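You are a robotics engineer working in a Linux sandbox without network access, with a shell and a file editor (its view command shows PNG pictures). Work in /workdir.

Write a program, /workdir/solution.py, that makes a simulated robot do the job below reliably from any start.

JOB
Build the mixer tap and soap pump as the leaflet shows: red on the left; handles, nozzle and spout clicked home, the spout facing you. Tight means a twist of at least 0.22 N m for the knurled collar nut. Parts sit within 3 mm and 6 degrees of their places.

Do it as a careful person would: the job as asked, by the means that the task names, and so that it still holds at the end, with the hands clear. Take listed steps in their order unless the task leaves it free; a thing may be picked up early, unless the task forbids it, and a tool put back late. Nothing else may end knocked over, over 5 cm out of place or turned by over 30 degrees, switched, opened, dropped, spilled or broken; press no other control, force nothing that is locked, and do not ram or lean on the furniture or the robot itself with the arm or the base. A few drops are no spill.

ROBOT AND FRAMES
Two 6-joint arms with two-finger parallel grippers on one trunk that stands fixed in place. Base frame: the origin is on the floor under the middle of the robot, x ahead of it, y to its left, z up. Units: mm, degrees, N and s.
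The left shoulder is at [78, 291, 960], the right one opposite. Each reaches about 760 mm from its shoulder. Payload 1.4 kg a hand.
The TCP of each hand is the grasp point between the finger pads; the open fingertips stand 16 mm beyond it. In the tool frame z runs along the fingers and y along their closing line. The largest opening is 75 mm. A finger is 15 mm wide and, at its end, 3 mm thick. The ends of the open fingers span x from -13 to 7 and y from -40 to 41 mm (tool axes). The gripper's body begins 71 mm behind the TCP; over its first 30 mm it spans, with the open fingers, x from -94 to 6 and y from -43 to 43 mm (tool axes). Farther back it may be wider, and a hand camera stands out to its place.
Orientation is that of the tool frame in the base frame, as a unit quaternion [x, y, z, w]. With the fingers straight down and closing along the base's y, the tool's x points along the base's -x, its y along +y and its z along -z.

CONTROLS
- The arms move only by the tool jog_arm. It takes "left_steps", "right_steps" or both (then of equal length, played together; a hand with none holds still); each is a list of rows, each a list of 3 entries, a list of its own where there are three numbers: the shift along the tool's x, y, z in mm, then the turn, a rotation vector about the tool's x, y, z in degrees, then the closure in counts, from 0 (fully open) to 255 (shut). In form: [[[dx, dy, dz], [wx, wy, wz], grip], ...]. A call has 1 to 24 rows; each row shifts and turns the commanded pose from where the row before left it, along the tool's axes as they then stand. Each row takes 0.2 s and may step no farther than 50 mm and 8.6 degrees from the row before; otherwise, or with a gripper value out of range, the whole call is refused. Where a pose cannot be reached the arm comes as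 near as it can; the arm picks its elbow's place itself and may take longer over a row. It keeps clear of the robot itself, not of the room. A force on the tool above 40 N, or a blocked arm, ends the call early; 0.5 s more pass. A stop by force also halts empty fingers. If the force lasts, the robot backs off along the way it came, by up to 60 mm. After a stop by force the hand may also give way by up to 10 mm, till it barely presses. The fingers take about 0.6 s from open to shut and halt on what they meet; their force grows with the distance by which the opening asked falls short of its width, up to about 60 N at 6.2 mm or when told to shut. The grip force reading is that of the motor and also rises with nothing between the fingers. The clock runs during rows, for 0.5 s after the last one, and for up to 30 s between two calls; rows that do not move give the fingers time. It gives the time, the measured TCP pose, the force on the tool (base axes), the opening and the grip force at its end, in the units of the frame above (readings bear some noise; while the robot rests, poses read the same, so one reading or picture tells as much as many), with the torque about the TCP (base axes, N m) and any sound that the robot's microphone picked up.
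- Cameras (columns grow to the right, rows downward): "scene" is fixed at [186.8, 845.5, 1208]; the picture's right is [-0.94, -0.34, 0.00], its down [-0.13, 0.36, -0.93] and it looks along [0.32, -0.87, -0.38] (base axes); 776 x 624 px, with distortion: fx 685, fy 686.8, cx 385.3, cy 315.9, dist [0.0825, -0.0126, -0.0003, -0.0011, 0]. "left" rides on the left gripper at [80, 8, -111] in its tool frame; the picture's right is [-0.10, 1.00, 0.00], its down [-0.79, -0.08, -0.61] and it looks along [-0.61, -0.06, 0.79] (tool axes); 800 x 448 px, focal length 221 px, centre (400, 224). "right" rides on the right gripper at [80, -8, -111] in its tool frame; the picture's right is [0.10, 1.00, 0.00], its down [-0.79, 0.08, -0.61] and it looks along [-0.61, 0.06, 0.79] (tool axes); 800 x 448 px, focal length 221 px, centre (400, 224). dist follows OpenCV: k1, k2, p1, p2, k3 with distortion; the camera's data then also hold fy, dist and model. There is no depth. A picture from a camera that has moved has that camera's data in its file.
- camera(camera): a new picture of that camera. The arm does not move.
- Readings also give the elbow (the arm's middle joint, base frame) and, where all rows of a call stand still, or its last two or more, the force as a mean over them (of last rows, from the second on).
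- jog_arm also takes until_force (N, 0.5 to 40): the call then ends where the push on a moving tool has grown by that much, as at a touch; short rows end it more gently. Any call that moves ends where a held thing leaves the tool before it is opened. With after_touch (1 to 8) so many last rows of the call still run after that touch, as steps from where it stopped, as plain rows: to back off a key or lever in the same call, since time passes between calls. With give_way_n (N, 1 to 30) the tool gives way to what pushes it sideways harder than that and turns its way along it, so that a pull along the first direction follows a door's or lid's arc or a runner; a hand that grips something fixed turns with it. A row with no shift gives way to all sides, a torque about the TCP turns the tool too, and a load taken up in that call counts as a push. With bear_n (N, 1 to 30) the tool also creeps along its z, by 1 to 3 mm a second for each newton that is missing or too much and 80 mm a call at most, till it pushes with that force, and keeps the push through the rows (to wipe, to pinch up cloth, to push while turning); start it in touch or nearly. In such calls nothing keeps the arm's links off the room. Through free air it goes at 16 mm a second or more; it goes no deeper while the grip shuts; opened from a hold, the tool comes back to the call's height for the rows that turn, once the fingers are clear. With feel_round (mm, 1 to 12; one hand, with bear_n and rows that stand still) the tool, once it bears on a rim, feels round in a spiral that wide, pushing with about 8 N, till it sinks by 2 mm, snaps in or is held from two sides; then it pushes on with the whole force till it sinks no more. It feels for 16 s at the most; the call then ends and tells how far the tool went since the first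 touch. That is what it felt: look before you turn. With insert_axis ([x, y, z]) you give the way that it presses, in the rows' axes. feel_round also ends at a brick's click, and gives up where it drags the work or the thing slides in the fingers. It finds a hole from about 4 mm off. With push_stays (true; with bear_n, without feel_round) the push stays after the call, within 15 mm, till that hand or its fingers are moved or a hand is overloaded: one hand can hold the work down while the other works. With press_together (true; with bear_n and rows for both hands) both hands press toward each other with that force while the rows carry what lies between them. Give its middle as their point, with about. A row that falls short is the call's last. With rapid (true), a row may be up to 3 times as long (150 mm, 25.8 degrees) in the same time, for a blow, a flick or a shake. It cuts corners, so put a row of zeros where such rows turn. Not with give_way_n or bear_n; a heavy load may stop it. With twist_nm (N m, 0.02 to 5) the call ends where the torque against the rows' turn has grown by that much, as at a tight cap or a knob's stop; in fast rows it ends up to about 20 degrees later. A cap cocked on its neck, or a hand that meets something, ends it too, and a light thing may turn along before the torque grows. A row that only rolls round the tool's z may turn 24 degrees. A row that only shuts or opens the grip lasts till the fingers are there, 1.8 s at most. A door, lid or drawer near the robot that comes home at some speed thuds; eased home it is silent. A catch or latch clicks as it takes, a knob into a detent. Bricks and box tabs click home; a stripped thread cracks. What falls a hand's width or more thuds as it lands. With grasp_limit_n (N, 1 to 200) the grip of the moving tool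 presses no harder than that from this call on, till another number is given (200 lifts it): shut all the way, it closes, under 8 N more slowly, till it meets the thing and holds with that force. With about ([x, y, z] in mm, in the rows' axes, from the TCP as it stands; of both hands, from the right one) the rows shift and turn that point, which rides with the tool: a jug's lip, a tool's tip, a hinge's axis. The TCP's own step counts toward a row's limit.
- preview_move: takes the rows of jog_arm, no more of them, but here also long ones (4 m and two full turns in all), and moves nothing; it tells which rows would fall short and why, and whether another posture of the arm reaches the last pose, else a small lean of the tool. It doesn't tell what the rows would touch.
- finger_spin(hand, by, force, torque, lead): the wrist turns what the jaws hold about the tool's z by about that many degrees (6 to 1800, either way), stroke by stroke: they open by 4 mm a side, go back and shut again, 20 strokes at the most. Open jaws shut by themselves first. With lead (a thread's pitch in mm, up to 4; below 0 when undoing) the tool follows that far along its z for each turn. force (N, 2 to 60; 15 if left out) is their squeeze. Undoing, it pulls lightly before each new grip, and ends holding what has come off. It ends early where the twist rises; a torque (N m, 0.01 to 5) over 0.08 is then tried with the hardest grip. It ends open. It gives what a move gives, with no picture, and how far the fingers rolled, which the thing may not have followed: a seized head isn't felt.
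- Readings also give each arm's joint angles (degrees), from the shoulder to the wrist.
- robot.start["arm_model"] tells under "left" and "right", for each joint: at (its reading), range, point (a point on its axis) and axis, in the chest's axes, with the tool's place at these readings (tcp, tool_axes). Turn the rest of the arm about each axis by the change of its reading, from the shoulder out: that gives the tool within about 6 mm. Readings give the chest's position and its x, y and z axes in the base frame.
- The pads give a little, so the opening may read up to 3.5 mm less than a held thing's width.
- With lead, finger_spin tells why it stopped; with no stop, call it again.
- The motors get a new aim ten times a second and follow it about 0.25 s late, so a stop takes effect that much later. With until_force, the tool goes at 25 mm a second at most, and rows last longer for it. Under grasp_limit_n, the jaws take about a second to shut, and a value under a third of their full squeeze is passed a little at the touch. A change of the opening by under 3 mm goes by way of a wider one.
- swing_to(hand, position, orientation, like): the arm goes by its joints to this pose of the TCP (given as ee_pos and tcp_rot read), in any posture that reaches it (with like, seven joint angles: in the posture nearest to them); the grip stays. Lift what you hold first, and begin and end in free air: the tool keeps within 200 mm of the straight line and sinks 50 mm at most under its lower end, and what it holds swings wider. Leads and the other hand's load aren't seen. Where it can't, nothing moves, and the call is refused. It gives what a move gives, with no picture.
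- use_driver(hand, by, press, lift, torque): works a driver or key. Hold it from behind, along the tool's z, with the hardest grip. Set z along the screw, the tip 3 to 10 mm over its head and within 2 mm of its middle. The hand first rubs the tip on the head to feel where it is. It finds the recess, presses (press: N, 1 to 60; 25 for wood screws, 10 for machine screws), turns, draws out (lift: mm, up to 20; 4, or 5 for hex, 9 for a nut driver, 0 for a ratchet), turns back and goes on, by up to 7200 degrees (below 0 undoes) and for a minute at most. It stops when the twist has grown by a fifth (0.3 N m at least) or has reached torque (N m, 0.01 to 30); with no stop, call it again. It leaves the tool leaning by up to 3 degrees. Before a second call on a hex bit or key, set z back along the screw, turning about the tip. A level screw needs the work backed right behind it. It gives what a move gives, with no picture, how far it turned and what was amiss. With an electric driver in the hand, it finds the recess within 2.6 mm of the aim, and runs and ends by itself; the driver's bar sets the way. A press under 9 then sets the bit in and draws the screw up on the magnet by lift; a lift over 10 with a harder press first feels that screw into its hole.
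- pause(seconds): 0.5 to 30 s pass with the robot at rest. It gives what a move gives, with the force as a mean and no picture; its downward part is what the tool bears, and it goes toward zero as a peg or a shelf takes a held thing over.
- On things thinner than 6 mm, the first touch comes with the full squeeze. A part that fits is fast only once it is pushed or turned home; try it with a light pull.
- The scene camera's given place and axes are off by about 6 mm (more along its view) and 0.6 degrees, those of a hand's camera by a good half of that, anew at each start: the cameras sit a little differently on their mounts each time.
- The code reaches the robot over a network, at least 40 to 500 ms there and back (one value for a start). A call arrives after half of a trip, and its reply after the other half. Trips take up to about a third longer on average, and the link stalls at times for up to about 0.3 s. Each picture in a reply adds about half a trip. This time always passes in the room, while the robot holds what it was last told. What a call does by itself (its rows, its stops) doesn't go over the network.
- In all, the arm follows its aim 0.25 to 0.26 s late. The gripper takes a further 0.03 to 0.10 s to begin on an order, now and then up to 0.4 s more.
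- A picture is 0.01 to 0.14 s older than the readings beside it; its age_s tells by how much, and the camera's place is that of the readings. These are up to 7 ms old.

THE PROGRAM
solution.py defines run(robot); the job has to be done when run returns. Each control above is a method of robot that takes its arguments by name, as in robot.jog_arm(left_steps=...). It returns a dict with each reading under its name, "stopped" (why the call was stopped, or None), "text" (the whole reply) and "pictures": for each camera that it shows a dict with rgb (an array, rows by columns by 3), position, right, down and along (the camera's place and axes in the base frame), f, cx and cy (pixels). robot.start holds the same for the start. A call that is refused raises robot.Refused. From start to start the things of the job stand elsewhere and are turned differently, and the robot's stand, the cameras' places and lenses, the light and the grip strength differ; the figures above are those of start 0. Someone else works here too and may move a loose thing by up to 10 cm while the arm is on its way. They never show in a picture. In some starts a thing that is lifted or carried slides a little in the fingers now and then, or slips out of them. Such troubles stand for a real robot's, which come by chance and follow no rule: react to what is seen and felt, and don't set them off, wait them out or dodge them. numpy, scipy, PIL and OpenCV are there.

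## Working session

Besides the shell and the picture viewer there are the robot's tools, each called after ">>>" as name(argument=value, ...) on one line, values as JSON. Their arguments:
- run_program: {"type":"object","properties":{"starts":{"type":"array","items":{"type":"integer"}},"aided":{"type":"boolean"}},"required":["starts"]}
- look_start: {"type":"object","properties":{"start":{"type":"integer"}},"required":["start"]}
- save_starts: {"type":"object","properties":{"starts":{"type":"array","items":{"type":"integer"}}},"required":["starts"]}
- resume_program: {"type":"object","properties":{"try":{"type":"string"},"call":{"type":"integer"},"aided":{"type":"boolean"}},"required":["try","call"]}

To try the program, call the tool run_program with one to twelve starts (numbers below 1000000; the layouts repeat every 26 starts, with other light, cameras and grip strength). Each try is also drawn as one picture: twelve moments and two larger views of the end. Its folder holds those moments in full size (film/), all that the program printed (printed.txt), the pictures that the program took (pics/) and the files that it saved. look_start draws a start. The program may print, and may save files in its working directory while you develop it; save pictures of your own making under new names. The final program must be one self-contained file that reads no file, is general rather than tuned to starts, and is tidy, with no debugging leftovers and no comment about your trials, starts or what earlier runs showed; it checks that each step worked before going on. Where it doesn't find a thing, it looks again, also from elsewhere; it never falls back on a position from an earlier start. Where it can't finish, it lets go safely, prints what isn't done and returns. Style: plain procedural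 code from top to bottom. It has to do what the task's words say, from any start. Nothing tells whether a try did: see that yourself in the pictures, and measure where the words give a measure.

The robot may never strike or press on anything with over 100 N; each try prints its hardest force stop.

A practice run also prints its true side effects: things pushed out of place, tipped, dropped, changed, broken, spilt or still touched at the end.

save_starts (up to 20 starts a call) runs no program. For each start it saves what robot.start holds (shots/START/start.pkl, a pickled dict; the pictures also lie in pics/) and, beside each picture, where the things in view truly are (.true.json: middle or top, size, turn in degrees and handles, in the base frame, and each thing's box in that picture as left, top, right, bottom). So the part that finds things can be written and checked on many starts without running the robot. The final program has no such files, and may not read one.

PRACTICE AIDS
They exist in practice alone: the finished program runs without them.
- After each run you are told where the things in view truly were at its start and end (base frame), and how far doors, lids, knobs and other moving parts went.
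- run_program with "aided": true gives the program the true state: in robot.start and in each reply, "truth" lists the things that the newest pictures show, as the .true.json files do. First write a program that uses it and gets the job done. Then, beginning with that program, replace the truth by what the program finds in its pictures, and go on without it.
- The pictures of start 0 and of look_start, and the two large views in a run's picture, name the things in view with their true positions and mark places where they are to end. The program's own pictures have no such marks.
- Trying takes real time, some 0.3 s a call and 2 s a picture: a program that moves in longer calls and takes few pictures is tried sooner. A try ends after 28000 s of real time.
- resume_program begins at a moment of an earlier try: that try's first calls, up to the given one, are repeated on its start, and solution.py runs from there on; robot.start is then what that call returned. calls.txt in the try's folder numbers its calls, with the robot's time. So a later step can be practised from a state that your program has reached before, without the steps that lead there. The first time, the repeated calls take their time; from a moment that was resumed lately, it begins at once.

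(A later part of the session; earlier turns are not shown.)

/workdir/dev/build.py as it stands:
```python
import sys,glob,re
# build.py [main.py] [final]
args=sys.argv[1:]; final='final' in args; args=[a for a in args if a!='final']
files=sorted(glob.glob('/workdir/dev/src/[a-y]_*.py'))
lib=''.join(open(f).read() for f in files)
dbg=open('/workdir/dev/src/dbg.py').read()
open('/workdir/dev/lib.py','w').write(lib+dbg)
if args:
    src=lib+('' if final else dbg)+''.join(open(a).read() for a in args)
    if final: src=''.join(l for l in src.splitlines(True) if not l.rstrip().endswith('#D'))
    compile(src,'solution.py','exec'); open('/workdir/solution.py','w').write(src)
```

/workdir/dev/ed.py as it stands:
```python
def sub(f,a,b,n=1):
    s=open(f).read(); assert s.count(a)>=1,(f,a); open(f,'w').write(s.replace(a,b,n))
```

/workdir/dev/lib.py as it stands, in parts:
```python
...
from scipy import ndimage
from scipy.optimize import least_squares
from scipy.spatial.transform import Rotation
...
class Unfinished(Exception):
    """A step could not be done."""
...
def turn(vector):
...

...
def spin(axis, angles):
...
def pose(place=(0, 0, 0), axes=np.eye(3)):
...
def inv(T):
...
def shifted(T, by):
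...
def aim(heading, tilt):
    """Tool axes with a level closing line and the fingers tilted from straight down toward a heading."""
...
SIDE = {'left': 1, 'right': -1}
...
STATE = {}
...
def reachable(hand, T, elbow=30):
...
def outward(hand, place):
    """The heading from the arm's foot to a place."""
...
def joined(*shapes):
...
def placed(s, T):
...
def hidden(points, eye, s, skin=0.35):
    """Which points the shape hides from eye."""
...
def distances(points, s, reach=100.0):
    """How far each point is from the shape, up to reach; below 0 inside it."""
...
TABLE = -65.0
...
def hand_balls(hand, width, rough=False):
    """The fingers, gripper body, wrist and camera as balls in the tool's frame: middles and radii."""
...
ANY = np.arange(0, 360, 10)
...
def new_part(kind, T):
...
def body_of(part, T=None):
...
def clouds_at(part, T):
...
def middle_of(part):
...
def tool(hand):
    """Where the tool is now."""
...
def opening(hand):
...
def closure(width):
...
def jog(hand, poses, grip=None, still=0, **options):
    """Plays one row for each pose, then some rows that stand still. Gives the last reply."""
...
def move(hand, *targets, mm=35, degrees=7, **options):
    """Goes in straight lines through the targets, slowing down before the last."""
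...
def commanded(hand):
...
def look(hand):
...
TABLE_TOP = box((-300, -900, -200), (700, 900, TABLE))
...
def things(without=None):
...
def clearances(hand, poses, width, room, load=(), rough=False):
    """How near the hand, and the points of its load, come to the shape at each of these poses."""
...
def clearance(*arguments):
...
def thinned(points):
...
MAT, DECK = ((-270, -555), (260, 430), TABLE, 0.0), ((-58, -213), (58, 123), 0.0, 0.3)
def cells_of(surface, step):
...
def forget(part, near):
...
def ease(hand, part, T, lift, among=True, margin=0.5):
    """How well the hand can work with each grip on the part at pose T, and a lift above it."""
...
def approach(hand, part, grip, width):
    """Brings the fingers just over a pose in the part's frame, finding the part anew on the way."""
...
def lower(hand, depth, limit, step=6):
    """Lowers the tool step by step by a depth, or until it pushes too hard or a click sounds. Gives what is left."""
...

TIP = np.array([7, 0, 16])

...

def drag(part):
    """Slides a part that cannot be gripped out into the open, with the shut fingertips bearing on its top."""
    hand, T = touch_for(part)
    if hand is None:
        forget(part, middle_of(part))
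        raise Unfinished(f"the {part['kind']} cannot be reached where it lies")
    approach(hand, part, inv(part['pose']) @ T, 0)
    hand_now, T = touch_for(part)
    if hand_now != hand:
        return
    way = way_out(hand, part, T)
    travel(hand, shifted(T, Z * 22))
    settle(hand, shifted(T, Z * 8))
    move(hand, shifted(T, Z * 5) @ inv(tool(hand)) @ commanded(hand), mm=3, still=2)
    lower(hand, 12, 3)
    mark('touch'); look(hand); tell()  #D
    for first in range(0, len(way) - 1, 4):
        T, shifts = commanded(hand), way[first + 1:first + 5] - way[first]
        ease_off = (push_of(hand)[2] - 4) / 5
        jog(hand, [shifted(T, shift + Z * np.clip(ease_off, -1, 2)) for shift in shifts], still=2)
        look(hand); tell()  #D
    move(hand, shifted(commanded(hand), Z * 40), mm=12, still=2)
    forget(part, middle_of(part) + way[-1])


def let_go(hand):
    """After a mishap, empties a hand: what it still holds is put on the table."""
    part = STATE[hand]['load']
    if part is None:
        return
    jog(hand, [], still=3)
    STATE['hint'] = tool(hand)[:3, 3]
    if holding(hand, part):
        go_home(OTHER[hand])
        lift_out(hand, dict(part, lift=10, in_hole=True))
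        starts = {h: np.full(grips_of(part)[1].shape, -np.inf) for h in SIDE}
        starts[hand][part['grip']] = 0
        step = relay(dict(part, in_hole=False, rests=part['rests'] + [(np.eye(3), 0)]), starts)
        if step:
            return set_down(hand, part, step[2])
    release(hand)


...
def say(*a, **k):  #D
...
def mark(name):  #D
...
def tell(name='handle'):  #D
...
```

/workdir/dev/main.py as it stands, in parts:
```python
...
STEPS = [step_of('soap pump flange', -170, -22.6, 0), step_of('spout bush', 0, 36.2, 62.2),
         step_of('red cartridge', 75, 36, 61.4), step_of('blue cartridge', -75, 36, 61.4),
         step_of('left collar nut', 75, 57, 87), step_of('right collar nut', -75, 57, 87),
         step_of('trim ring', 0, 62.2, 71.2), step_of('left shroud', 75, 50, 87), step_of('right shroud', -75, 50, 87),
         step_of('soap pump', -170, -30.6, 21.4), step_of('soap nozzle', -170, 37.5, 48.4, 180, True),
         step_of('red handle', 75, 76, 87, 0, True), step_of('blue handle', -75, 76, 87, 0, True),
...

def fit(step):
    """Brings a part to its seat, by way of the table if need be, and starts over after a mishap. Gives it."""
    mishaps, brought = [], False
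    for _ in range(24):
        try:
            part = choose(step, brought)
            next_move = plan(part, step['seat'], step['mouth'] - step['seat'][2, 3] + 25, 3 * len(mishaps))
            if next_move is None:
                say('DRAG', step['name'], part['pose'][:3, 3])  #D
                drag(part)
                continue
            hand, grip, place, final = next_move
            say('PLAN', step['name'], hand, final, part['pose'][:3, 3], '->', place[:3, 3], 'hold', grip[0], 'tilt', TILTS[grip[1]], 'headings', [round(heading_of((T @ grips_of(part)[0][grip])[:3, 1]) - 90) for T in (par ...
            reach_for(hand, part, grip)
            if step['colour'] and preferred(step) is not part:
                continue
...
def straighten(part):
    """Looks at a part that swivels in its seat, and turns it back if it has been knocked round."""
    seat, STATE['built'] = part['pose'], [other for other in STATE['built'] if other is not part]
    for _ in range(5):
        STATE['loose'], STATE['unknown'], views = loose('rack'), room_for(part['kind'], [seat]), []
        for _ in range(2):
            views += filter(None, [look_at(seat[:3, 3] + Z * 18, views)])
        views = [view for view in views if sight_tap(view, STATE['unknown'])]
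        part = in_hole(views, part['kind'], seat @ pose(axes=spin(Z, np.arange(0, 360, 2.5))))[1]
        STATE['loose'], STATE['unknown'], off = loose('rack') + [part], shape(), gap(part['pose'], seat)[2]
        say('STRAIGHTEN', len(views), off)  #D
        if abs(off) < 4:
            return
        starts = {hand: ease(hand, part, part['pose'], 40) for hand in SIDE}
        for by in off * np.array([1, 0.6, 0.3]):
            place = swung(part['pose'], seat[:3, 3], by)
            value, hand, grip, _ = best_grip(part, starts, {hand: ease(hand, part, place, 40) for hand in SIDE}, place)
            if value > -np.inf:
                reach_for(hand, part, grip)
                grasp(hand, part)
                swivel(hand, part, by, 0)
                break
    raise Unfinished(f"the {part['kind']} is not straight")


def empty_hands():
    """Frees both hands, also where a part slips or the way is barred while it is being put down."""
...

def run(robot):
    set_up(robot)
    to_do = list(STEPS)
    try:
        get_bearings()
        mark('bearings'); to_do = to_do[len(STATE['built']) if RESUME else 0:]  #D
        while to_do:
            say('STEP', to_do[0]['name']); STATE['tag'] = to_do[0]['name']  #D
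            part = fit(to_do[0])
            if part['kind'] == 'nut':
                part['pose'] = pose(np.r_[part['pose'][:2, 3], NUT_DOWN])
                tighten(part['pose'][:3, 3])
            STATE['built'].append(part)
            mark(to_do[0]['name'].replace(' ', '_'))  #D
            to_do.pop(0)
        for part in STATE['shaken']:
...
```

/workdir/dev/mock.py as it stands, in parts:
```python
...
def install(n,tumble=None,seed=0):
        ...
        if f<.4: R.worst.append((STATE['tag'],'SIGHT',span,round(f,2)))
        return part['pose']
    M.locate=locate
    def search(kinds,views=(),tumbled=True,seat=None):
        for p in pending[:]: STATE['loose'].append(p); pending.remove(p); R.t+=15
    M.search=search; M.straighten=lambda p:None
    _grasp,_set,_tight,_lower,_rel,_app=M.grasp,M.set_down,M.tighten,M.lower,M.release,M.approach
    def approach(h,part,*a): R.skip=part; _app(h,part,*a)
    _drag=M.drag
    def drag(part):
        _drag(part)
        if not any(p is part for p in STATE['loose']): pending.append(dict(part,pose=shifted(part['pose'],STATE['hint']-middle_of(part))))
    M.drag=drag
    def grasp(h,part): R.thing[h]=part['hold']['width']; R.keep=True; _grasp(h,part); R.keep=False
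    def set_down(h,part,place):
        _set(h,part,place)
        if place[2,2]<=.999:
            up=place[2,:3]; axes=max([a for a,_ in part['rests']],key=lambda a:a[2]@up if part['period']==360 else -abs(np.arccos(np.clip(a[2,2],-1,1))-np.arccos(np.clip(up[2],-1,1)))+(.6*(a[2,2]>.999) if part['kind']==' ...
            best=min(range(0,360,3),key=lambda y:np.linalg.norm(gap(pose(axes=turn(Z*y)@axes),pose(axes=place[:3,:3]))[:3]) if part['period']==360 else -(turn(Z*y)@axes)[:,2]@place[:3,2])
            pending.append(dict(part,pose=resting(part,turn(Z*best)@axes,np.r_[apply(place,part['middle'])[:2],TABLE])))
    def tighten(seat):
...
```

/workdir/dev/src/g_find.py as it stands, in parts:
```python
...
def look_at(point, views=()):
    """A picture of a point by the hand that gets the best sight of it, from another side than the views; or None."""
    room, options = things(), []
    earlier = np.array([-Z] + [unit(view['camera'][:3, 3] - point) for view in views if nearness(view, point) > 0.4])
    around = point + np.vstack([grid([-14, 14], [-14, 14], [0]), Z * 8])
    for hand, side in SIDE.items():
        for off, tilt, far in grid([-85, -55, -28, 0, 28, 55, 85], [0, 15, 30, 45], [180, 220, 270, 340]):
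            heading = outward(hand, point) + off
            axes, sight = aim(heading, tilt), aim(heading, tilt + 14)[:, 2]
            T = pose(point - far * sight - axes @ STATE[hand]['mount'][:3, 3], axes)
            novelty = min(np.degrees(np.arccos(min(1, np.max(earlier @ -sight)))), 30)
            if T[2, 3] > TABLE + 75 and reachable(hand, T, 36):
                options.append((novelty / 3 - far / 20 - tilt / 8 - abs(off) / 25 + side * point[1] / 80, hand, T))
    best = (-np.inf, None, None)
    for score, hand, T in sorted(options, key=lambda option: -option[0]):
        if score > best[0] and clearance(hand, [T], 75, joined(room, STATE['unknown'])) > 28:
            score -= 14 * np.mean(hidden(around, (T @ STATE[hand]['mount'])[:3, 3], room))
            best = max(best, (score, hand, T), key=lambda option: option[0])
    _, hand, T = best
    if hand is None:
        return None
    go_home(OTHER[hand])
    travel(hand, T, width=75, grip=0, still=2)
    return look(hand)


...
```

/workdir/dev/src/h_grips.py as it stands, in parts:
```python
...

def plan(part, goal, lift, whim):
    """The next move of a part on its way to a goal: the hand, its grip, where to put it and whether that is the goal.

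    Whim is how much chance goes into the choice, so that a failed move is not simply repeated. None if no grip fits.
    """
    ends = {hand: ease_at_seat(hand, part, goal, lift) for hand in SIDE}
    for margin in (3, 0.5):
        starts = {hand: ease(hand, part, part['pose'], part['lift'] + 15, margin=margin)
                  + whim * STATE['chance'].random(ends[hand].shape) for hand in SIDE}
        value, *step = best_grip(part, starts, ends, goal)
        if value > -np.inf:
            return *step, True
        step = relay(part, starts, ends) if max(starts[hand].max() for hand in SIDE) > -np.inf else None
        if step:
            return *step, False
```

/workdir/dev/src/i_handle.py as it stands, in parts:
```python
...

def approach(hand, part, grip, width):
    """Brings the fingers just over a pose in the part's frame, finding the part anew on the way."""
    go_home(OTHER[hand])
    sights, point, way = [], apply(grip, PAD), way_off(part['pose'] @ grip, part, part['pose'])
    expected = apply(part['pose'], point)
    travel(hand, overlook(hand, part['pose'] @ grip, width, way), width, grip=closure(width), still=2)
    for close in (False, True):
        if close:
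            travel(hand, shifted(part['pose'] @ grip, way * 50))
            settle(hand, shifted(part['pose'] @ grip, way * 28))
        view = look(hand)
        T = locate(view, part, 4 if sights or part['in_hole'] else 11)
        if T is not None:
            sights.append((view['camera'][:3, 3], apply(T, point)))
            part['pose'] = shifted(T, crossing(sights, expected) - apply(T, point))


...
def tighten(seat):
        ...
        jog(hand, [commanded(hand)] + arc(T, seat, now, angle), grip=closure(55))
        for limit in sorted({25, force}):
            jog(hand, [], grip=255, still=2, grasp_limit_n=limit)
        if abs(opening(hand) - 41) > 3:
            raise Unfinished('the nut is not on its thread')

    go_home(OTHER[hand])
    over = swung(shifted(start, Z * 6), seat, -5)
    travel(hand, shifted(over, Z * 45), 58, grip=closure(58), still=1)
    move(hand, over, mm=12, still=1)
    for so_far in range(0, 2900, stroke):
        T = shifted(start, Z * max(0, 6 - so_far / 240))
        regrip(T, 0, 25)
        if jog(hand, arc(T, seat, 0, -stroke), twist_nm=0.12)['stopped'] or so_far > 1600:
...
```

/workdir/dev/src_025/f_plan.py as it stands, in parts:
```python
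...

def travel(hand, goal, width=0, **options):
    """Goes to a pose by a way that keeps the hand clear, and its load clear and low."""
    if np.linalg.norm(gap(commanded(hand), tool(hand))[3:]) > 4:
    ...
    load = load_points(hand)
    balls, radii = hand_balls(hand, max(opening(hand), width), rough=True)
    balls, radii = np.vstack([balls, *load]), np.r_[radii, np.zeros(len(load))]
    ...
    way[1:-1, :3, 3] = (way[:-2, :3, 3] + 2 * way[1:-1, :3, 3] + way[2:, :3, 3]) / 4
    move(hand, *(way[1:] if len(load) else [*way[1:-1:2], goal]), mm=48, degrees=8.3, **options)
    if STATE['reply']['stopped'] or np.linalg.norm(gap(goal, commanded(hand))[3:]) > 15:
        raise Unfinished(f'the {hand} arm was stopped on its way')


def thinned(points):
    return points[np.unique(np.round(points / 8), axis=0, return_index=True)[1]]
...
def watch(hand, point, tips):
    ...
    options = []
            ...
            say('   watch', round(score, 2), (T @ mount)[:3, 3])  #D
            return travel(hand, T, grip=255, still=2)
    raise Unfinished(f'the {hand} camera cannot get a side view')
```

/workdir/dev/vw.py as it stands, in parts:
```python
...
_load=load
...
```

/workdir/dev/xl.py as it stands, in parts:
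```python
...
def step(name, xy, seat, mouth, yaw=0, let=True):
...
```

```bash
cd /workdir/dev; export OMP_NUM_THREADS=1; python3 -c "import scipy; print(scipy.__version__)"; cp -r src src_026; cp main.py main_026.py; python3 - <<'E'
from ed import sub
s=open('src/i_handle.py').read()
a=s.index('TIP = np.array([7, 0, 16])'); b=s.index('def let_go(hand):')
new='''def crowding(places, taken):
    """How much the taken cells of the table crowd round each place."""
    return np.log(np.sum(1 / (np.sum((places[:, None] - taken)[..., :2] ** 2, 2) + 400), 1))


def push_for(hand, part):
    """The value and poses of the best way for shut fingertips to get behind a part and push it to more room."""
    room, middle, points = things(part), middle_of(part), thinned(np.vstack(clouds_at(part, part['pose'])))
    cells = cells_of(MAT, 10).reshape(-1, 3)
    taken = cells[hidden(cells + Z, Z * 1e5, room) | (cells[:, 0] < -240)]

    def poses_of(heading, swing, radius, height, off, tilt, roll):
        level, ahead = np.r_[middle[:2], TABLE] + np.outer(height, Z), spin(Z, heading) @ X
        start, halfway, behind = [level - radius[:, None] * (spin(Z, heading + swing * by) @ X) for by in (1, 0.5, 0)]
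        tips = np.array([start + Z * 30, start, halfway, behind, level + 20 * ahead, level + 14 * ahead + Z * 30])
        return pose(tips, aim(outward(hand, middle) + off, tilt) @ spin(X, roll)) @ pose((-3, 0, -15))

    def cost(choice):
        heading, swing, radius, height, _, tilt, roll = choice
        poses, shifts = poses_of(*choice), spin(Z, heading) @ X * 35
        spare = clearances(hand, poses.reshape(-1, 4, 4), 0, joined(room, placed(TABLE_TOP, pose(-Z * 3))))
        spare = np.minimum(spare.reshape(6, -1).min(0), distances(points + shifts[:, None], room).min(1) + 3)
        beside = clearances(hand, poses[1], 0, body_of(part))
        gain = crowding(middle[None], taken) - crowding(middle + shifts, taken)
        return (radius / 5 + np.abs(swing) / 30 + height / 5 + np.abs(tilt - 30) / 15 + np.abs(roll) / 15 - 60 * gain
                - np.minimum(spare, 6) - np.minimum(spare, 0) - 2 * np.minimum(beside, 3.5) + 99 * ~reachable(hand, poses, 28).all(0))

    limits = [(-180, 180), (-75, 75), (14, 55), (5, points[:, 2].max() - TABLE - 6), (-80, 80), (15, 55), (-30, 30)]
    best = differential_evolution(cost, limits, maxiter=60, popsize=12, polish=False, vectorized=True, updating='deferred',
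                                  seed=STATE['chance'])
    say('   push', hand, round(best.fun, 1), best.x.round(), clearances(hand, poses_of(*best.x[:, None])[:, 0], 0, room).round(), clearances(hand, poses_of(*best.x[:, None])[1], 0, body_of(part)).round())  #D
    return best.fun, hand, poses_of(*best.x[:, None])[:, 0]


def push_out(part):
    """Pushes a part that cannot be gripped where it lies a little way toward the open."""
    _, hand, poses = min([push_for(hand, part) for hand in SIDE], key=lambda option: option[0])
    if not reachable(hand, poses, 28).all() or clearance(hand, poses, 0, things(part)) < -3:
        forget(part, middle_of(part))
        raise Unfinished(f"the {part['kind']} cannot be reached where it lies")
    before = middle_of(part)
    approach(hand, part, inv(part['pose']) @ poses[1], 0)
    poses = shifted(poses, middle_of(part) - before)
    move(hand, shifted(poses[1], Z * 20) @ inv(tool(hand)) @ commanded(hand), mm=5, still=2)
    lower(hand, tool(hand)[2, 3] - poses[1, 2, 3], 4)
    mark('touch'); look(hand); tell()  #D
    poses = shifted(poses, commanded(hand)[:3, 3] - poses[1, :3, 3])
    move(hand, *poses[2:5], mm=4, still=1, until_force=22)
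    look(hand); tell()  #D
    move(hand, shifted(tool(hand), poses[5, :3, 3] - poses[4, :3, 3]), mm=8, still=1)
    forget(part, poses[4, :3, 3])


'''
open('src/i_handle.py','w').write(s[:a]+new+s[b:])
sub('src/a_geometry.py','from scipy.optimize import least_squares','from scipy.optimize import differential_evolution, least_squares')
sub('main.py','                drag(part)\n','                push_out(part)\n')
E
python3 build.py main.py; cat > w15.py <<'E'
from vw import *
from vw import _load
import lib,time
np.set_printoptions(linewidth=200,precision=0,suppress=True)
S=_load('025_start8'); STATE['built']=[]; STATE['loose']=[]; STATE['chance']=np.random.default_rng(1)
for x,y,a in [(86,49,24),(86,49,24),(86,49,60),(92,70,0),(106,84,28),(101,89,-33),(99,108,-45),(100,20,10),(110,-100,10)]:
    p=new_part('handle',pose((x,y,TABLE),turn(Z*a))); t=time.time(); print(x,y,a,max(ease('left',p,p['pose'],50).max(),-99))
    for h in ('left','right')[:1+(y<30)]: lib.push_for(h,p)
    print('     ',round(time.time()-t,1))
E
cat vw.py | head -30; python3 w15.py
```

```text
1.16.1
from lib import *
import glob
def load(run):
    S=pickle.load(open(f'/workdir/runs/{run}/state.pkl','rb')); STATE.clear(); STATE.update(S); STATE['run']=run; STATE.setdefault('unknown',shape()); STATE['grips']={}
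    for v,f in zip(S.get('views',[]),sorted([f for f in glob.glob(f'/workdir/runs/{run}/pics/*.png') if '/000_' not in f],key=lambda f:int(f.split('/')[-1].split('_')[0]))): v['file']=f
    return S
def rgb_of(v): return cv2.imdecode(v['png'],1) if 'png' in v else cv2.imread(v['file'])[...,::-1].copy()
def view_of(v): return make_view(v['hand'],dict(v['picture'],rgb=rgb_of(v)),v['width'])
def virtual(rgb,cam,P,half,px=500,gam=.7):
    """upright virtual camera looking at P; half = half field in mm. returns image and projector"""
    e=cam[:3,3]; z=unit(P-e); x=unit(np.cross(z,Z)); y=np.cross(z,x); f=px/2/half*np.linalg.norm(P-e)
    g=(grid(np.arange(px),np.arange(px))-(px-1)/2)/f
    uv=project(cam,e+100*(z+g[:,1:]*x+g[:,:1]*y)).reshape(px,px,2).astype(np.float32)
    im=cv2.remap((255*(rgb/255.)**gam).astype(np.uint8),uv[...,0],uv[...,1],cv2.INTER_CUBIC)[...,::-1].copy()
    def pr(Q):
        q=(np.asarray(Q,float)-e)@np.c_[x,y,z]; return q[...,:2]/q[...,2:]*f+(px-1)/2
    return im,pr
def dots(im,uv,c=(255,255,0),r=1):
    for u in uv: cv2.circle(im,tuple(np.round(u*16).astype(int)),int(16*r),c,-1,cv2.LINE_AA,4)
def sheet(ims,cols,out='/workdir/pics/a.png'):
    ims=list(ims)
    while len(ims)%cols: ims.append(np.zeros_like(ims[0]))
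    cv2.imwrite(out,np.vstack([np.hstack(ims[i:i+cols]) for i in range(0,len(ims),cols)]))
def label(im,s,y=15): cv2.putText(im,str(s),(4,y),0,.5,(0,255,255),1,cv2.LINE_AA); return im
O=np.array([540,15,796.])
_load=load
def load(run):
    S=_load(run)
    for s in STATE['built']:
        if 'boxes' in s and s['boxes'].ndim==2: s['boxes']=np.zeros((0,4,4))
86 49 24 -99Traceback (most recent call last):
    self._mapwrapper(self.func, parameters_pop[0:S])
    ~~~~~~~~~~~~~~~~^^^^^^^^^^^^^^^^^^^^^^^^^^^^^^^^
    return self._mapfunc(func, iterable)
           ~~~~~~~~~~~~~^^^^^^^^^^^^^^^^
    return np.atleast_1d(func(x.T))
                         ~~~~^^^^^
    return self.f(x, *self.args)
           ~~~~~~^^^^^^^^^^^^^^^
  File "/workdir/dev/lib.py", line 1646, in cost
    - np.minimum(spare, 6) - np.minimum(spare, 0) - 2 * np.minimum(beside, 3.5) + 99 * ~reachable(hand, poses, 28).all(0))
                                                                                        ~~~~~~~~~^^^^^^^^^^^^^^^^^
  File "/workdir/dev/lib.py", line 147, in reachable
    q = joints_for(hand, T)
  File "/workdir/dev/lib.py", line 143, in joints_for
    return inverse(inv(arm['foot'] @ nudge(errors[6:12])) @ T @ inv(nudge(errors[12:]))) - errors[:6]
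           ~~~~~~~^^^^^^^^^^^^^^^^^^^^^^^^^^^^^^^^^^^^^^^^^^^^^^^^^^^^^^^^^^^^^^^^^^^^^^
  File "/workdir/dev/lib.py", line 121, in inverse
    A = spin(-Z, yaw) @ T[..., :3, :3] @ DOWN
        ~~~~^^^^^^^^^
  File "/workdir/dev/lib.py", line 40, in spin
    return turn(np.multiply.outer(angles, axis))
  File "/workdir/dev/lib.py", line 32, in turn
    return Rotation.from_rotvec(vector, degrees=True).as_matrix()
           ~~~~~~~~~~~~~~~~~~~~^^^^^^^^^^^^^^^^^^^^^^
  File "scipy/spatial/transform/_rotation.pyx", line 1280, in scipy.spatial.transform._rotation.Rotation.from_rotvec
ValueError: Expected `rot_vec` to have shape (3,) or (N, 3), got (6, 84, 3)

The above exception was the direct cause of the following exception:

Traceback (most recent call last):
  File "/workdir/dev/w15.py", line 8, in <module>
    for h in ('left','right')[:1+(y<30)]: lib.push_for(h,p)
                                          ~~~~~~~~~~~~^^^^^
  File "/workdir/dev/lib.py", line 1649, in push_for
    best = differential_evolution(cost, limits, maxiter=60, popsize=12, polish=False, vectorized=True, updating='deferred',
RuntimeError: The map-like callable must be of the form f(func, iterable), returning a sequence of numbers the same length as 'iterable'
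```

```bash
cd /workdir/dev; export OMP_NUM_THREADS=1; python3 - <<'E'
from ed import sub
f='src/i_handle.py'
sub(f,"        spare = clearances(hand, poses.reshape(-1, 4, 4), 0, joined(room, placed(TABLE_TOP, pose(-Z * 3))))\n        spare = np.minimum(spare.reshape(6, -1).min(0), distances",
"        spare = np.min([clearances(hand, T, 0, joined(room, placed(TABLE_TOP, pose(-Z * 3)))) for T in poses], 0)\n        spare = np.minimum(spare, distances")
sub(f,"        beside = clearances(hand, poses[1], 0, body_of(part))\n","        beside, reached = clearances(hand, poses[1], 0, body_of(part)), np.all([reachable(hand, T, 28) for T in poses], 0)\n")
sub(f,"99 * ~reachable(hand, poses, 28).all(0))","99 * ~reached)")
E
python3 build.py main.py; python3 w15.py
```

```text
86 49 24 -99
   push left 6.3 [-90. -12.  20.  17.  -7.  38.  28.] [14.  1.  1. -1. -1. 11.] [4.]
      13.6
86 49 24 -99
   push left 6.5 [-89. -13.  21.  16.  -3.  36.  28.] [15. -1.  1. -1. -1. 11.] [4.]
      13.3
86 49 60 -99
   push left 10.3 [-83.  -8.  32.  20. -71.  45. -10.] [12.  1. -1. -2. -2.  8.] [7.]
      12.6
92 70 0 -99
   push left 2.7 [73. -1. 14. 20. 24. 24. 25.] [12.  3.  3.  3.  3. 20.] [-0.]
      12.4
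106 84 28 -8.342412887630257
   push left -11.7 [ 96.  -5.  27.  17. -62.  33. -13.] [15.  6.  7.  7.  7. 22.] [4.]
      13.0
101 89 -33 -99
   push left -13.0 [102.  -1.  29.  16. -79.  37. -17.] [22.  6.  7.  7.  8. 21.] [4.]
      10.9
99 108 -45 -16.550605799649453
   push left -20.8 [98. -0. 20. 19. 11. 29.  4.] [13.  7.  7.  7.  7. 21.] [3.]
      10.1
100 20 10 -99
   push left 3.7 [-95. -16.  25.  17. -68.  38. -16.] [18.  6.  3.  1.  1.  7.] [3.]
   push right 42.9 [ 83. -20.  30.   6. -10.  46.  -3.] [-20. -21. -21. -21. -21. -20.] [5.]
      23.9
110 -100 10 -99
   push left 47.3 [-101.   -3.   44.    5.   16.   55.   17.] [-23. -21. -22. -22. -21. -23.] [13.]
   push right -2.4 [107. -36.  24.  20.  77.  32.  20.] [22.  5.  8. 12.  4. 22.] [3.]
      20.2
```

```bash
cd /workdir/dev; export OMP_NUM_THREADS=1; cat > w15.py <<'E'
from vw import *
from vw import _load
import lib,time,inspect
np.set_printoptions(linewidth=200,precision=0,suppress=True)
S=_load('025_start8'); STATE['built']=[]; STATE['loose']=[]; STATE['chance']=np.random.default_rng(1)
src=inspect.getsource(lib.push_for)
p=new_part('handle',pose((86,49,TABLE),turn(Z*24)))
cells = cells_of(MAT, 10).reshape(-1, 3); taken = cells[hidden(cells + Z, Z * 1e5, things()) | (cells[:, 0] < -240)]
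for h in (-90,-75,-60,-45,60,75,85):
    exec(src.replace('(-180, 180)',f'({h-1},{h+1})'),vars(lib)); m=middle_of(p)
    print(h,'gain %.1f'%(60*(crowding(m[None],taken)-crowding(m[None]+35*turn(Z*h)@X,taken))[0]),end=''); lib.push_for('left',p)
E
python3 w15.py
```

```text
-90 gain -0.8   push left 5.6 [-90. -15.  19.  16.  -7.  38.  28.] [14. -0.  0. -1. -1. 11.] [4.]
-75 gain 0.1   push left 11.0 [-75. -27.  40.  20. -45.  52.  10.] [16.  8.  1. -2. -1. 13.] [15.]
-60 gain -0.9   push left 13.3 [-61. -44.  22.   8. -36.  52.  15.] [ 5. -2. -5. -5. -5.  7.] [4.]
-45 gain -3.0   push left 22.1 [-46. -57.  22.  15. -55.  54.  -0.] [ 7. -3. -8. -8. -2. 11.] [4.]
60 gain 0.9   push left 15.2 [ 61.   8.  21.  16. -10.  30.   1.] [ 3. -8. -8. -8.  1. 13.] [3.]
75 gain 0.6   push left 3.6 [76. -0. 21. 20. 10. 28. 22.] [ 7. -1. -0. -0.  4. 16.] [4.]
85 gain -1.3   push left 13.1 [ 85.   0.  33.  20. -19.  47.  27.] [ 6. -3. -3. -3. -2. 13.] [4.]
```

```bash
cd /workdir/dev; export OMP_NUM_THREADS=1; python3 - <<'E'
from ed import sub
s=open('src/i_handle.py').read()
a=s.index('def crowding(places, taken):'); b=s.index('def push_out(part):')
new='''def push_for(hand, part):
    """The cost, hand and poses of the best way for shut fingertips to get behind a part and push it to more room."""
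    room, middle, points = things(part), middle_of(part), thinned(np.vstack(clouds_at(part, part['pose'])))
    cells, solid = cells_of(MAT, 10).reshape(-1, 3), joined(room, placed(TABLE_TOP, pose(-Z * 3)))
    taken = cells[hidden(cells + Z, Z * 1e5, room) | (cells[:, 0] < -240)]

    def crowding(shifts):
        return np.log(np.sum(1 / (np.sum((middle + shifts[:, None] - taken)[..., :2] ** 2, 2) + 400), 1))

    def poses_of(heading, swing, radius, height, off, tilt, roll):
        level, ahead = np.r_[middle[:2], TABLE] + np.outer(height, Z), spin(Z, heading) @ X
        start, halfway, behind = [level - radius[:, None] * (spin(Z, heading + swing * by) @ X) for by in (1, 0.5, 0)]
        tips = np.array([start + Z * 30, start, halfway, behind, level + 20 * ahead, level + 14 * ahead + Z * 30])
        return pose(tips, aim(outward(hand, middle) + off, tilt) @ spin(X, roll)) @ pose((-3, 0, -15))

    def cost(choice):
        heading, swing, radius, height, _, tilt, roll = choice
        poses, shifts = poses_of(*choice), spin(Z, heading) @ X * 35
        spare = np.min([distances(points + shifts[:, None], room).min(1) + 3]
                       + [np.where(reachable(hand, T, 28), clearances(hand, T, 0, solid), -50) for T in poses], 0)
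        return (60 * crowding(shifts) + (radius + height) / 5 + (np.abs(swing) / 2 + np.abs(tilt - 30) + np.abs(roll)) / 15
                - np.minimum(spare, 6) - np.minimum(spare, 0) - 2 * np.minimum(clearances(hand, poses[1], 0, body_of(part)), 3.5))

    out = ANY[crowding(spin(Z, ANY) @ X * 35).argmin()]
    limits = [(out - 80, out + 80), (-75, 75), (14, 55), (5, points[:, 2].max() - TABLE - 6), (-80, 80), (15, 55), (-30, 30)]
    best = differential_evolution(cost, limits, maxiter=50, popsize=12, tol=0, polish=False, vectorized=True,
                                  updating='deferred', seed=STATE['chance'])
    say('   push', hand, round(best.fun, 1), best.x.round(), clearances(hand, poses_of(*best.x[:, None])[:, 0], 0, room).round(), clearances(hand, poses_of(*best.x[:, None])[1], 0, body_of(part)).round())  #D
    return best.fun, hand, poses_of(*best.x[:, None])[:, 0]


'''
open('src/i_handle.py','w').write(s[:a]+new+s[b:])

# fingers narrow from the start of a move, wide only at its end
f='src/f_plan.py'
sub(f,'''def travel(hand, goal, width=0, **options):
    """Goes to a pose by a way that keeps the hand clear, and its load clear and low."""''','''def travel(hand, goal, width=None):
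    """Goes to a pose by a way that keeps the hand clear, and its load clear and low; and there opens to a width."""''')
sub(f,'hand_balls(hand, max(opening(hand), width), rough=True)','hand_balls(hand, opening(hand), rough=True)')
sub(f,'''mm=48, degrees=8.3, **options)
''','''mm=48, degrees=8.3,
         grip=max(STATE[hand]['grip'], closure(75 if width is None else width)))
''')
sub(f,'''was stopped on its way')
''','''was stopped on its way')
    if width is not None:
        jog(hand, [], grip=closure(width), still=2)
''')
sub(f,'travel(hand, T, grip=255, still=2)','travel(hand, T, 0)')
sub('src/g_find.py','travel(hand, T, width=75, grip=0, still=2)','travel(hand, T, 75)')
sub('src/i_handle.py',', width, grip=closure(width), still=2)',', width)')
sub('src/i_handle.py',', 58, grip=closure(58), still=1)',', 58)')

# early removal from behind the deck
sub('src/h_grips.py','''def plan(part, goal, lift, whim):
    """The next move of a part on its way to a goal: the hand, its grip, where to put it and whether that is the goal.
''','''def plan(part, goal, lift, whim, direct):
    """The next move of a part on its way to a goal: the hand, its grip, where to put it and whether that is the goal.
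''')
sub('src/h_grips.py','        if value > -np.inf:\n            return *step, True','        if direct and value > -np.inf:\n            return *step, True')
sub('main.py','''def fit(step):
    """Brings a part to its seat, by way of the table if need be, and starts over after a mishap. Gives it."""''','''def hemmed_in(part):
    """Whether a part lies in the gap between the deck and the leaflet's stand."""
    return middle_of(part)[0] > 40 and -235 < middle_of(part)[1] < 135


def fit(step, seated=True):
    """Brings a part to its seat, or only out of the gap, by way of the table if need be. Starts over after a mishap."""''')
sub('main.py','''            next_move = plan(part, step['seat'], step['mouth'] - step['seat'][2, 3] + 25, 3 * len(mishaps))
''','''            if not seated and not hemmed_in(part):
                return part
            next_move = plan(part, step['seat'], step['mouth'] - step['seat'][2, 3] + 25, 3 * len(mishaps), seated)
''')
sub('main.py','''        while to_do:
''','''        for step in to_do:
            if step['colour']:
                STATE['tag'] = 'gap'  #D
                fit(step, seated=False)
        while to_do:
''')
E
grep -n "travel(" src/*.py main.py; grep -n "grip" src/e_calibrate.py; sed -i 's/_drag=M.drag/_drag=M.push_out/; s/M.drag=drag/M.push_out=drag/; s/pose=shifted(part\[.pose.\],STATE\[.hint.\]-middle_of(part))/pose=shifted(part["pose"],unit((STATE["hint"]-middle_of(part))*[1,1,0])*35)/; s/'"'"'   touch'"'"'/'"'"'   push'"'"'/' mock.py; sh mk.sh; (PLAN=1 timeout 550 python3 mock.py plain 8 > m8.txt 2>&1 &) ; timeout 550 python3 mock.py plain 2 0 > m1.txt 2>&1; cat m8.txt m1.txt
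```

```text
src/f_plan.py:73:def travel(hand, goal, width=None):
src/f_plan.py:132:        travel(hand, home(hand))
src/f_plan.py:160:            return travel(hand, T, 0)
src/g_find.py:220:    travel(hand, T, 75)
src/i_handle.py:40:    travel(hand, overlook(hand, part['pose'] @ grip, width, way), width)
src/i_handle.py:43:            travel(hand, shifted(part['pose'] @ grip, way * 50))
src/i_handle.py:114:    travel(hand, T @ inv(part['held']))
src/i_handle.py:371:    travel(hand, shifted(over, Z * 45), 58)
12:    STATE.update(robot=robot, reply=robot.start, built=[], loose=[], sounds=[], hint=np.zeros(3), grips={},
18:        STATE[hand] = dict(stand=stand, foot=stand, errors=np.zeros(18), sightings=[], grip=0, load=None,
106:        move(hand, pose((x, y * side, z), aim(heading * side, 25)), grip=0, still=2)
===== 8 Stopped: object of type 'NoneType' has no len(). Not done: soap pump flange, spout bush, red cartridge, blue cartridge, left collar nut, right collar nut, trim ring, left shroud, right shroud, soap pump, soap nozzle, red handle, blue handle, spout robot time 150 calls 0 cpu 31 longest 0
   DRAG blue handle [ 86.  49. -65.]
      push left -152.8 [72.  3. 20. 18.  7. 30. 18.] [ 7. -3. -3. -3.  3. 15.] [2.]
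      push right -120.2 [ 69. -21.  42.  21. -51.  46. -20.] [-16. -18. -18. -18. -18. -13.] [10.]
   MISHAP the handle cannot be reached where it lies None
   FAILED object of type 'NoneType' has no len() Traceback (most recent call last):
  File "/workdir/dev/solution.py", line 2020, in run
    fit(step, seated=False)
    ~~~^^^^^^^^^^^^^^^^^^^^
  File "/workdir/dev/solution.py", line 1919, in fit
    part = choose(step, brought)
  File "/workdir/dev/solution.py", line 1897, in choose
    search([step['kind']], search(list(KINDS), views, tumbled=False)[len(views):], seat=seat)
                                                                     ~~~^^^^^^^
TypeError: object of type 'NoneType' has no len()

===== 2 The mixer tap and the soap pump are built. robot time 1411 calls 503 cpu 82 longest 31.9
   DRAG blue handle [101.  89. -65.]
      push left -177.3 [106.   1.  27.  18. -51.  38.  -8.] [16.  6.  5.  5.  5. 15.] [4.]
      push right -123.2 [100.   3.  27.   5.  -4.  55.  -8.] [-25. -25. -25. -25. -25. -25.] [4.]
   PLAN blue handle left False [ 87.93 121.47 -65.  ] -> [-174. -100.  -65.] hold 1 tilt 35 headings [-33, -60] lean 0
      stroke left 37 120 -0.87
      stroke right 87 120 -0.87
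   PLAN soap nozzle right False [ -48.17 -405.27  -65.  ] -> [-153.   25.  -65.] hold 0 tilt 30 headings [-20, -250] lean 0
   PLAN spout right False [ -26. -290.  -59.] -> [ -26. -290.  -59.] hold 0 tilt 40 headings [-40, 60] lean 2
   ! gap CLEAR push_out 1 -3.6
   ! gap CLEAR grasp 1 -0.5
===== 0 The mixer tap and the soap pump are built. robot time 1402 calls 504 cpu 70 longest 25.4
   DRAG blue handle [106.  84. -65.]
      push left -173.3 [100.  -5.  32.  18. -42.  42.  -1.] [15.  5.  5.  6.  6. 19.] [4.]
      push right -117.8 [ 97. -18.  23.   6. -13.  54. -13.] [-26. -26. -26. -25. -25. -26.] [4.]
   PLAN blue handle left False [ 96.25 117.61 -65.  ] -> [-195.  -75.  -65.] hold 2 tilt 35 headings [-62, -60] lean 0
      stroke left 37 120 -0.87
      stroke right 87 120 -0.87
   PLAN soap nozzle right False [ -72.29 -420.01  -65.  ] -> [-174.   50.  -65.] hold 0 tilt 30 headings [-18, -250] lean 0
   PLAN spout right False [ -26. -290.  -59.] -> [ -26. -290.  -59.] hold 0 tilt 40 headings [-40, 60] lean 2
   ! gap CLEAR push_out 1 1.0
```

```bash
cd /workdir/dev; export OMP_NUM_THREADS=1; python3 - <<'E'
from ed import sub
f='src/i_handle.py'
sub(f,"""        tips = np.array([start + Z * 30, start, halfway, behind, level + 20 * ahead, level + 14 * ahead + Z * 30])
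""","""        end = level + 20 * ahead
        tips = np.array([start + Z * 15, start, halfway, behind, (behind + end) / 2, end, end - 3 * ahead + Z * 15])
""")
sub(f,"maxiter=50","maxiter=60")
sub(f,"""    _, hand, poses = min([push_for(hand, part) for hand in SIDE], key=lambda option: option[0])
    if not reachable(hand, poses, 28).all() or clearance(hand, poses, 0, things(part)) < -3:""","""    hands = [hand for hand, side in SIDE.items() if side * middle_of(part)[1] > -40]
    _, hand, poses = min([push_for(hand, part) for hand in hands], key=lambda option: option[0])
    if not reachable(hand, poses, 28).all() or clearance(hand, poses, 0, things(part)) < -5:""")
sub(f,"*poses[2:5], mm=4","*poses[2:6], mm=4")
sub(f,"""poses[5, :3, 3] - poses[4, :3, 3]), mm=8, still=1)
    forget(part, poses[4, :3, 3])""","""2 * (poses[6] - poses[5])[:3, 3]), mm=8, still=1)
    forget(part, poses[5, :3, 3])""")
sub('main.py','''        for step in to_do:
            if step['colour']:
                STATE['tag'] = 'gap'  #D
                fit(step, seated=False)
''','''        clear_gap()
''')
sub('main.py','''def run(robot):
''','''def clear_gap():
    """Gets a handle out of the gap while the tap is bare and leaves more room for it."""
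    STATE['tag'] = 'gap'; say('STEP gap')  #D
    for step in STEPS:
        if step['kind'] == 'handle' and not STATE['built']:
            try:
                fit(step, seated=False)
            except Unfinished:
                empty_hands()


def run(robot):
''')
sub('main.py',"if step['kind'] == 'handle' and not STATE['built']:\n","if STATE['built']: return  #D\n        if step['kind'] == 'handle':\n")
sub('mock.py',"R.t+=15\n","R.t+=15\n        return []\n")
E
sh mk.sh; (PLAN=1 timeout 550 python3 mock.py plain 8 > m8.txt 2>&1 &) ; timeout 550 python3 mock.py plain 2 5 > m1.txt 2>&1; cat m8.txt m1.txt
```

```text
===== 8 The mixer tap and the soap pump are built. robot time 1494 calls 534 cpu 87 longest 19.4
   DRAG blue handle [ 86.  49. -65.]
      push left -154.3 [78.  0. 22. 20. -6. 33.  9.] [ 2. -3. -3. -3. -3. -2.  4.] [4.]
   DRAG blue handle [ 86.62  83.99 -65.  ]
      push left -166.0 [80. -3. 26. 18. 14. 26. 24.] [ 3. -1. -1. -1.  0.  4. 10.] [4.]
   PLAN blue handle left False [ 87.83 118.97 -65.  ] -> [-195.  -50.  -65.] hold 2 tilt 35 headings [-66, -60] lean 0
   PLAN soap pump flange right True [-170. -290.  -57.] -> [   0.  -170.   -22.6] hold 0 tilt 30 headings [10, 20] lean 0
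   PLAN spout bush right True [-208. -407.  -65.] -> [ 0.   0.  36.2] hold 0 tilt 30 headings [-18, 30] lean 0
   PLAN red cartridge left True [-113.  198.  -65.] -> [ 0. 75. 36.] hold 0 tilt 30 headings [-15, -20] lean 0
   PLAN blue cartridge right True [-137.  153.  -65.] -> [  0. -75.  36.] hold 0 tilt 30 headings [57, 30] lean 0
   PLAN left collar nut left True [-134.  283.  -65.] -> [ 0. 75. 57.] hold 0 tilt 30 headings [-2, -20] lean 0
      stroke left 37 120 -0.87
   PLAN right collar nut right True [-202.  124.  -65.] -> [  0. -75.  57.] hold 0 tilt 30 headings [62, 30] lean 0
      stroke right 87 120 -0.87
   PLAN trim ring right True [-108. -441.  -65.] -> [ 0.   0.  62.2] hold 0 tilt 30 headings [-21, 30] lean 0
   PLAN left shroud left True [ 27. 207. -65.] -> [ 0. 75. 50.] hold 0 tilt 30 headings [-7, -20] lean 0
   PLAN right shroud left True [-54. 172. -65.] -> [  0. -75.  50.] hold 0 tilt 40 headings [-32, -40] lean 0
   PLAN soap pump right True [-100. -290.  -57.] -> [   0.  -170.   -30.6] hold 0 tilt 30 headings [10, 20] lean 0
   PLAN soap nozzle right False [ -10.56 -430.71  -65.  ] -> [-174.   75.  -65.] hold 0 tilt 30 headings [-17, -240] lean 0
   PLAN soap nozzle right True [-174.   75.  -65.] -> [   0.  -170.    37.5] hold 0 tilt 30 headings [-30, 30] lean 0
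   PLAN red handle left False [155. 249. -65.] -> [-174.   75.  -65.] hold 2 tilt 35 headings [21, -30] lean 0
   PLAN red handle left True [-174.   75.  -65.] -> [ 0. 75. 76.] hold 0 tilt 30 headings [-30, 0] lean 0
   PLAN blue handle right True [-195.  -50.  -65.] -> [  0. -75.  76.] hold 0 tilt 30 headings [30, 0] lean 0
   PLAN spout right False [ -26. -290.  -59.] -> [ -26. -290.  -59.] hold 0 tilt 40 headings [-40, 60] lean 2
   PLAN spout right True [ -26. -290.  -59.] -> [ 0.  0. 32.] hold 0 tilt 65 headings [-40, 80] lean 0
   ! gap SIGHT 11 2 0.1
   ! gap REACH travel 1 [-20.  76.  24.  49. -17.  -8.]
   ! gap SIGHT 4 2 0.0
   ! gap CLEAR lower 8 -3.3
   ! gap CLEAR push_out 2 -3.9
===== 2 The mixer tap and the soap pump are built. robot time 1397 calls 502 cpu 67 longest 17.2
   DRAG blue handle [101.  89. -65.]
      push left -178.2 [97. -4. 25. 18. -4. 34. 11.] [13.  5.  6.  6.  5.  5. 11.] [4.]
   PLAN blue handle left False [ 92.15 122.86 -65.  ] -> [-195.  -25.  -65.] hold 6 tilt 50 headings [-63, -60] lean 0
      stroke left 37 120 -0.87
      stroke right 87 120 -0.87
   PLAN soap nozzle right False [ -48.17 -405.27  -65.  ] -> [-174.  100.  -65.] hold 0 tilt 30 headings [-20, -250] lean 0
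   PLAN spout right False [ -26. -290.  -59.] -> [ -26. -290.  -59.] hold 0 tilt 40 headings [-40, 60] lean 2
   ! gap REACH travel 1 [-16.  77.  24.  47. -19.  -7.]
   ! gap SIGHT 4 1 0.12
===== 5 The mixer tap and the soap pump are built. robot time 1370 calls 508 cpu 49 longest 1.6
   PLAN blue handle left False [ 99. 108. -65.] -> [-195.  -50.  -65.] hold 6 tilt 50 headings [-75, -60] lean 0
      stroke left 37 120 -0.87
      stroke right 87 120 -0.87
   PLAN soap nozzle right False [ -18.34 -428.38  -65.  ] -> [-174.   75.  -65.] hold 0 tilt 30 headings [-17, -250] lean 0
   PLAN red handle left False [169. 267. -65.] -> [-174.   75.  -65.] hold 2 tilt 40 headings [28, -30] lean 0
   PLAN spout right False [ -26. -290.  -59.] -> [ -26. -290.  -59.] hold 0 tilt 40 headings [-40, 60] lean 2
   ! gap CLEAR grasp 1 1.5
```

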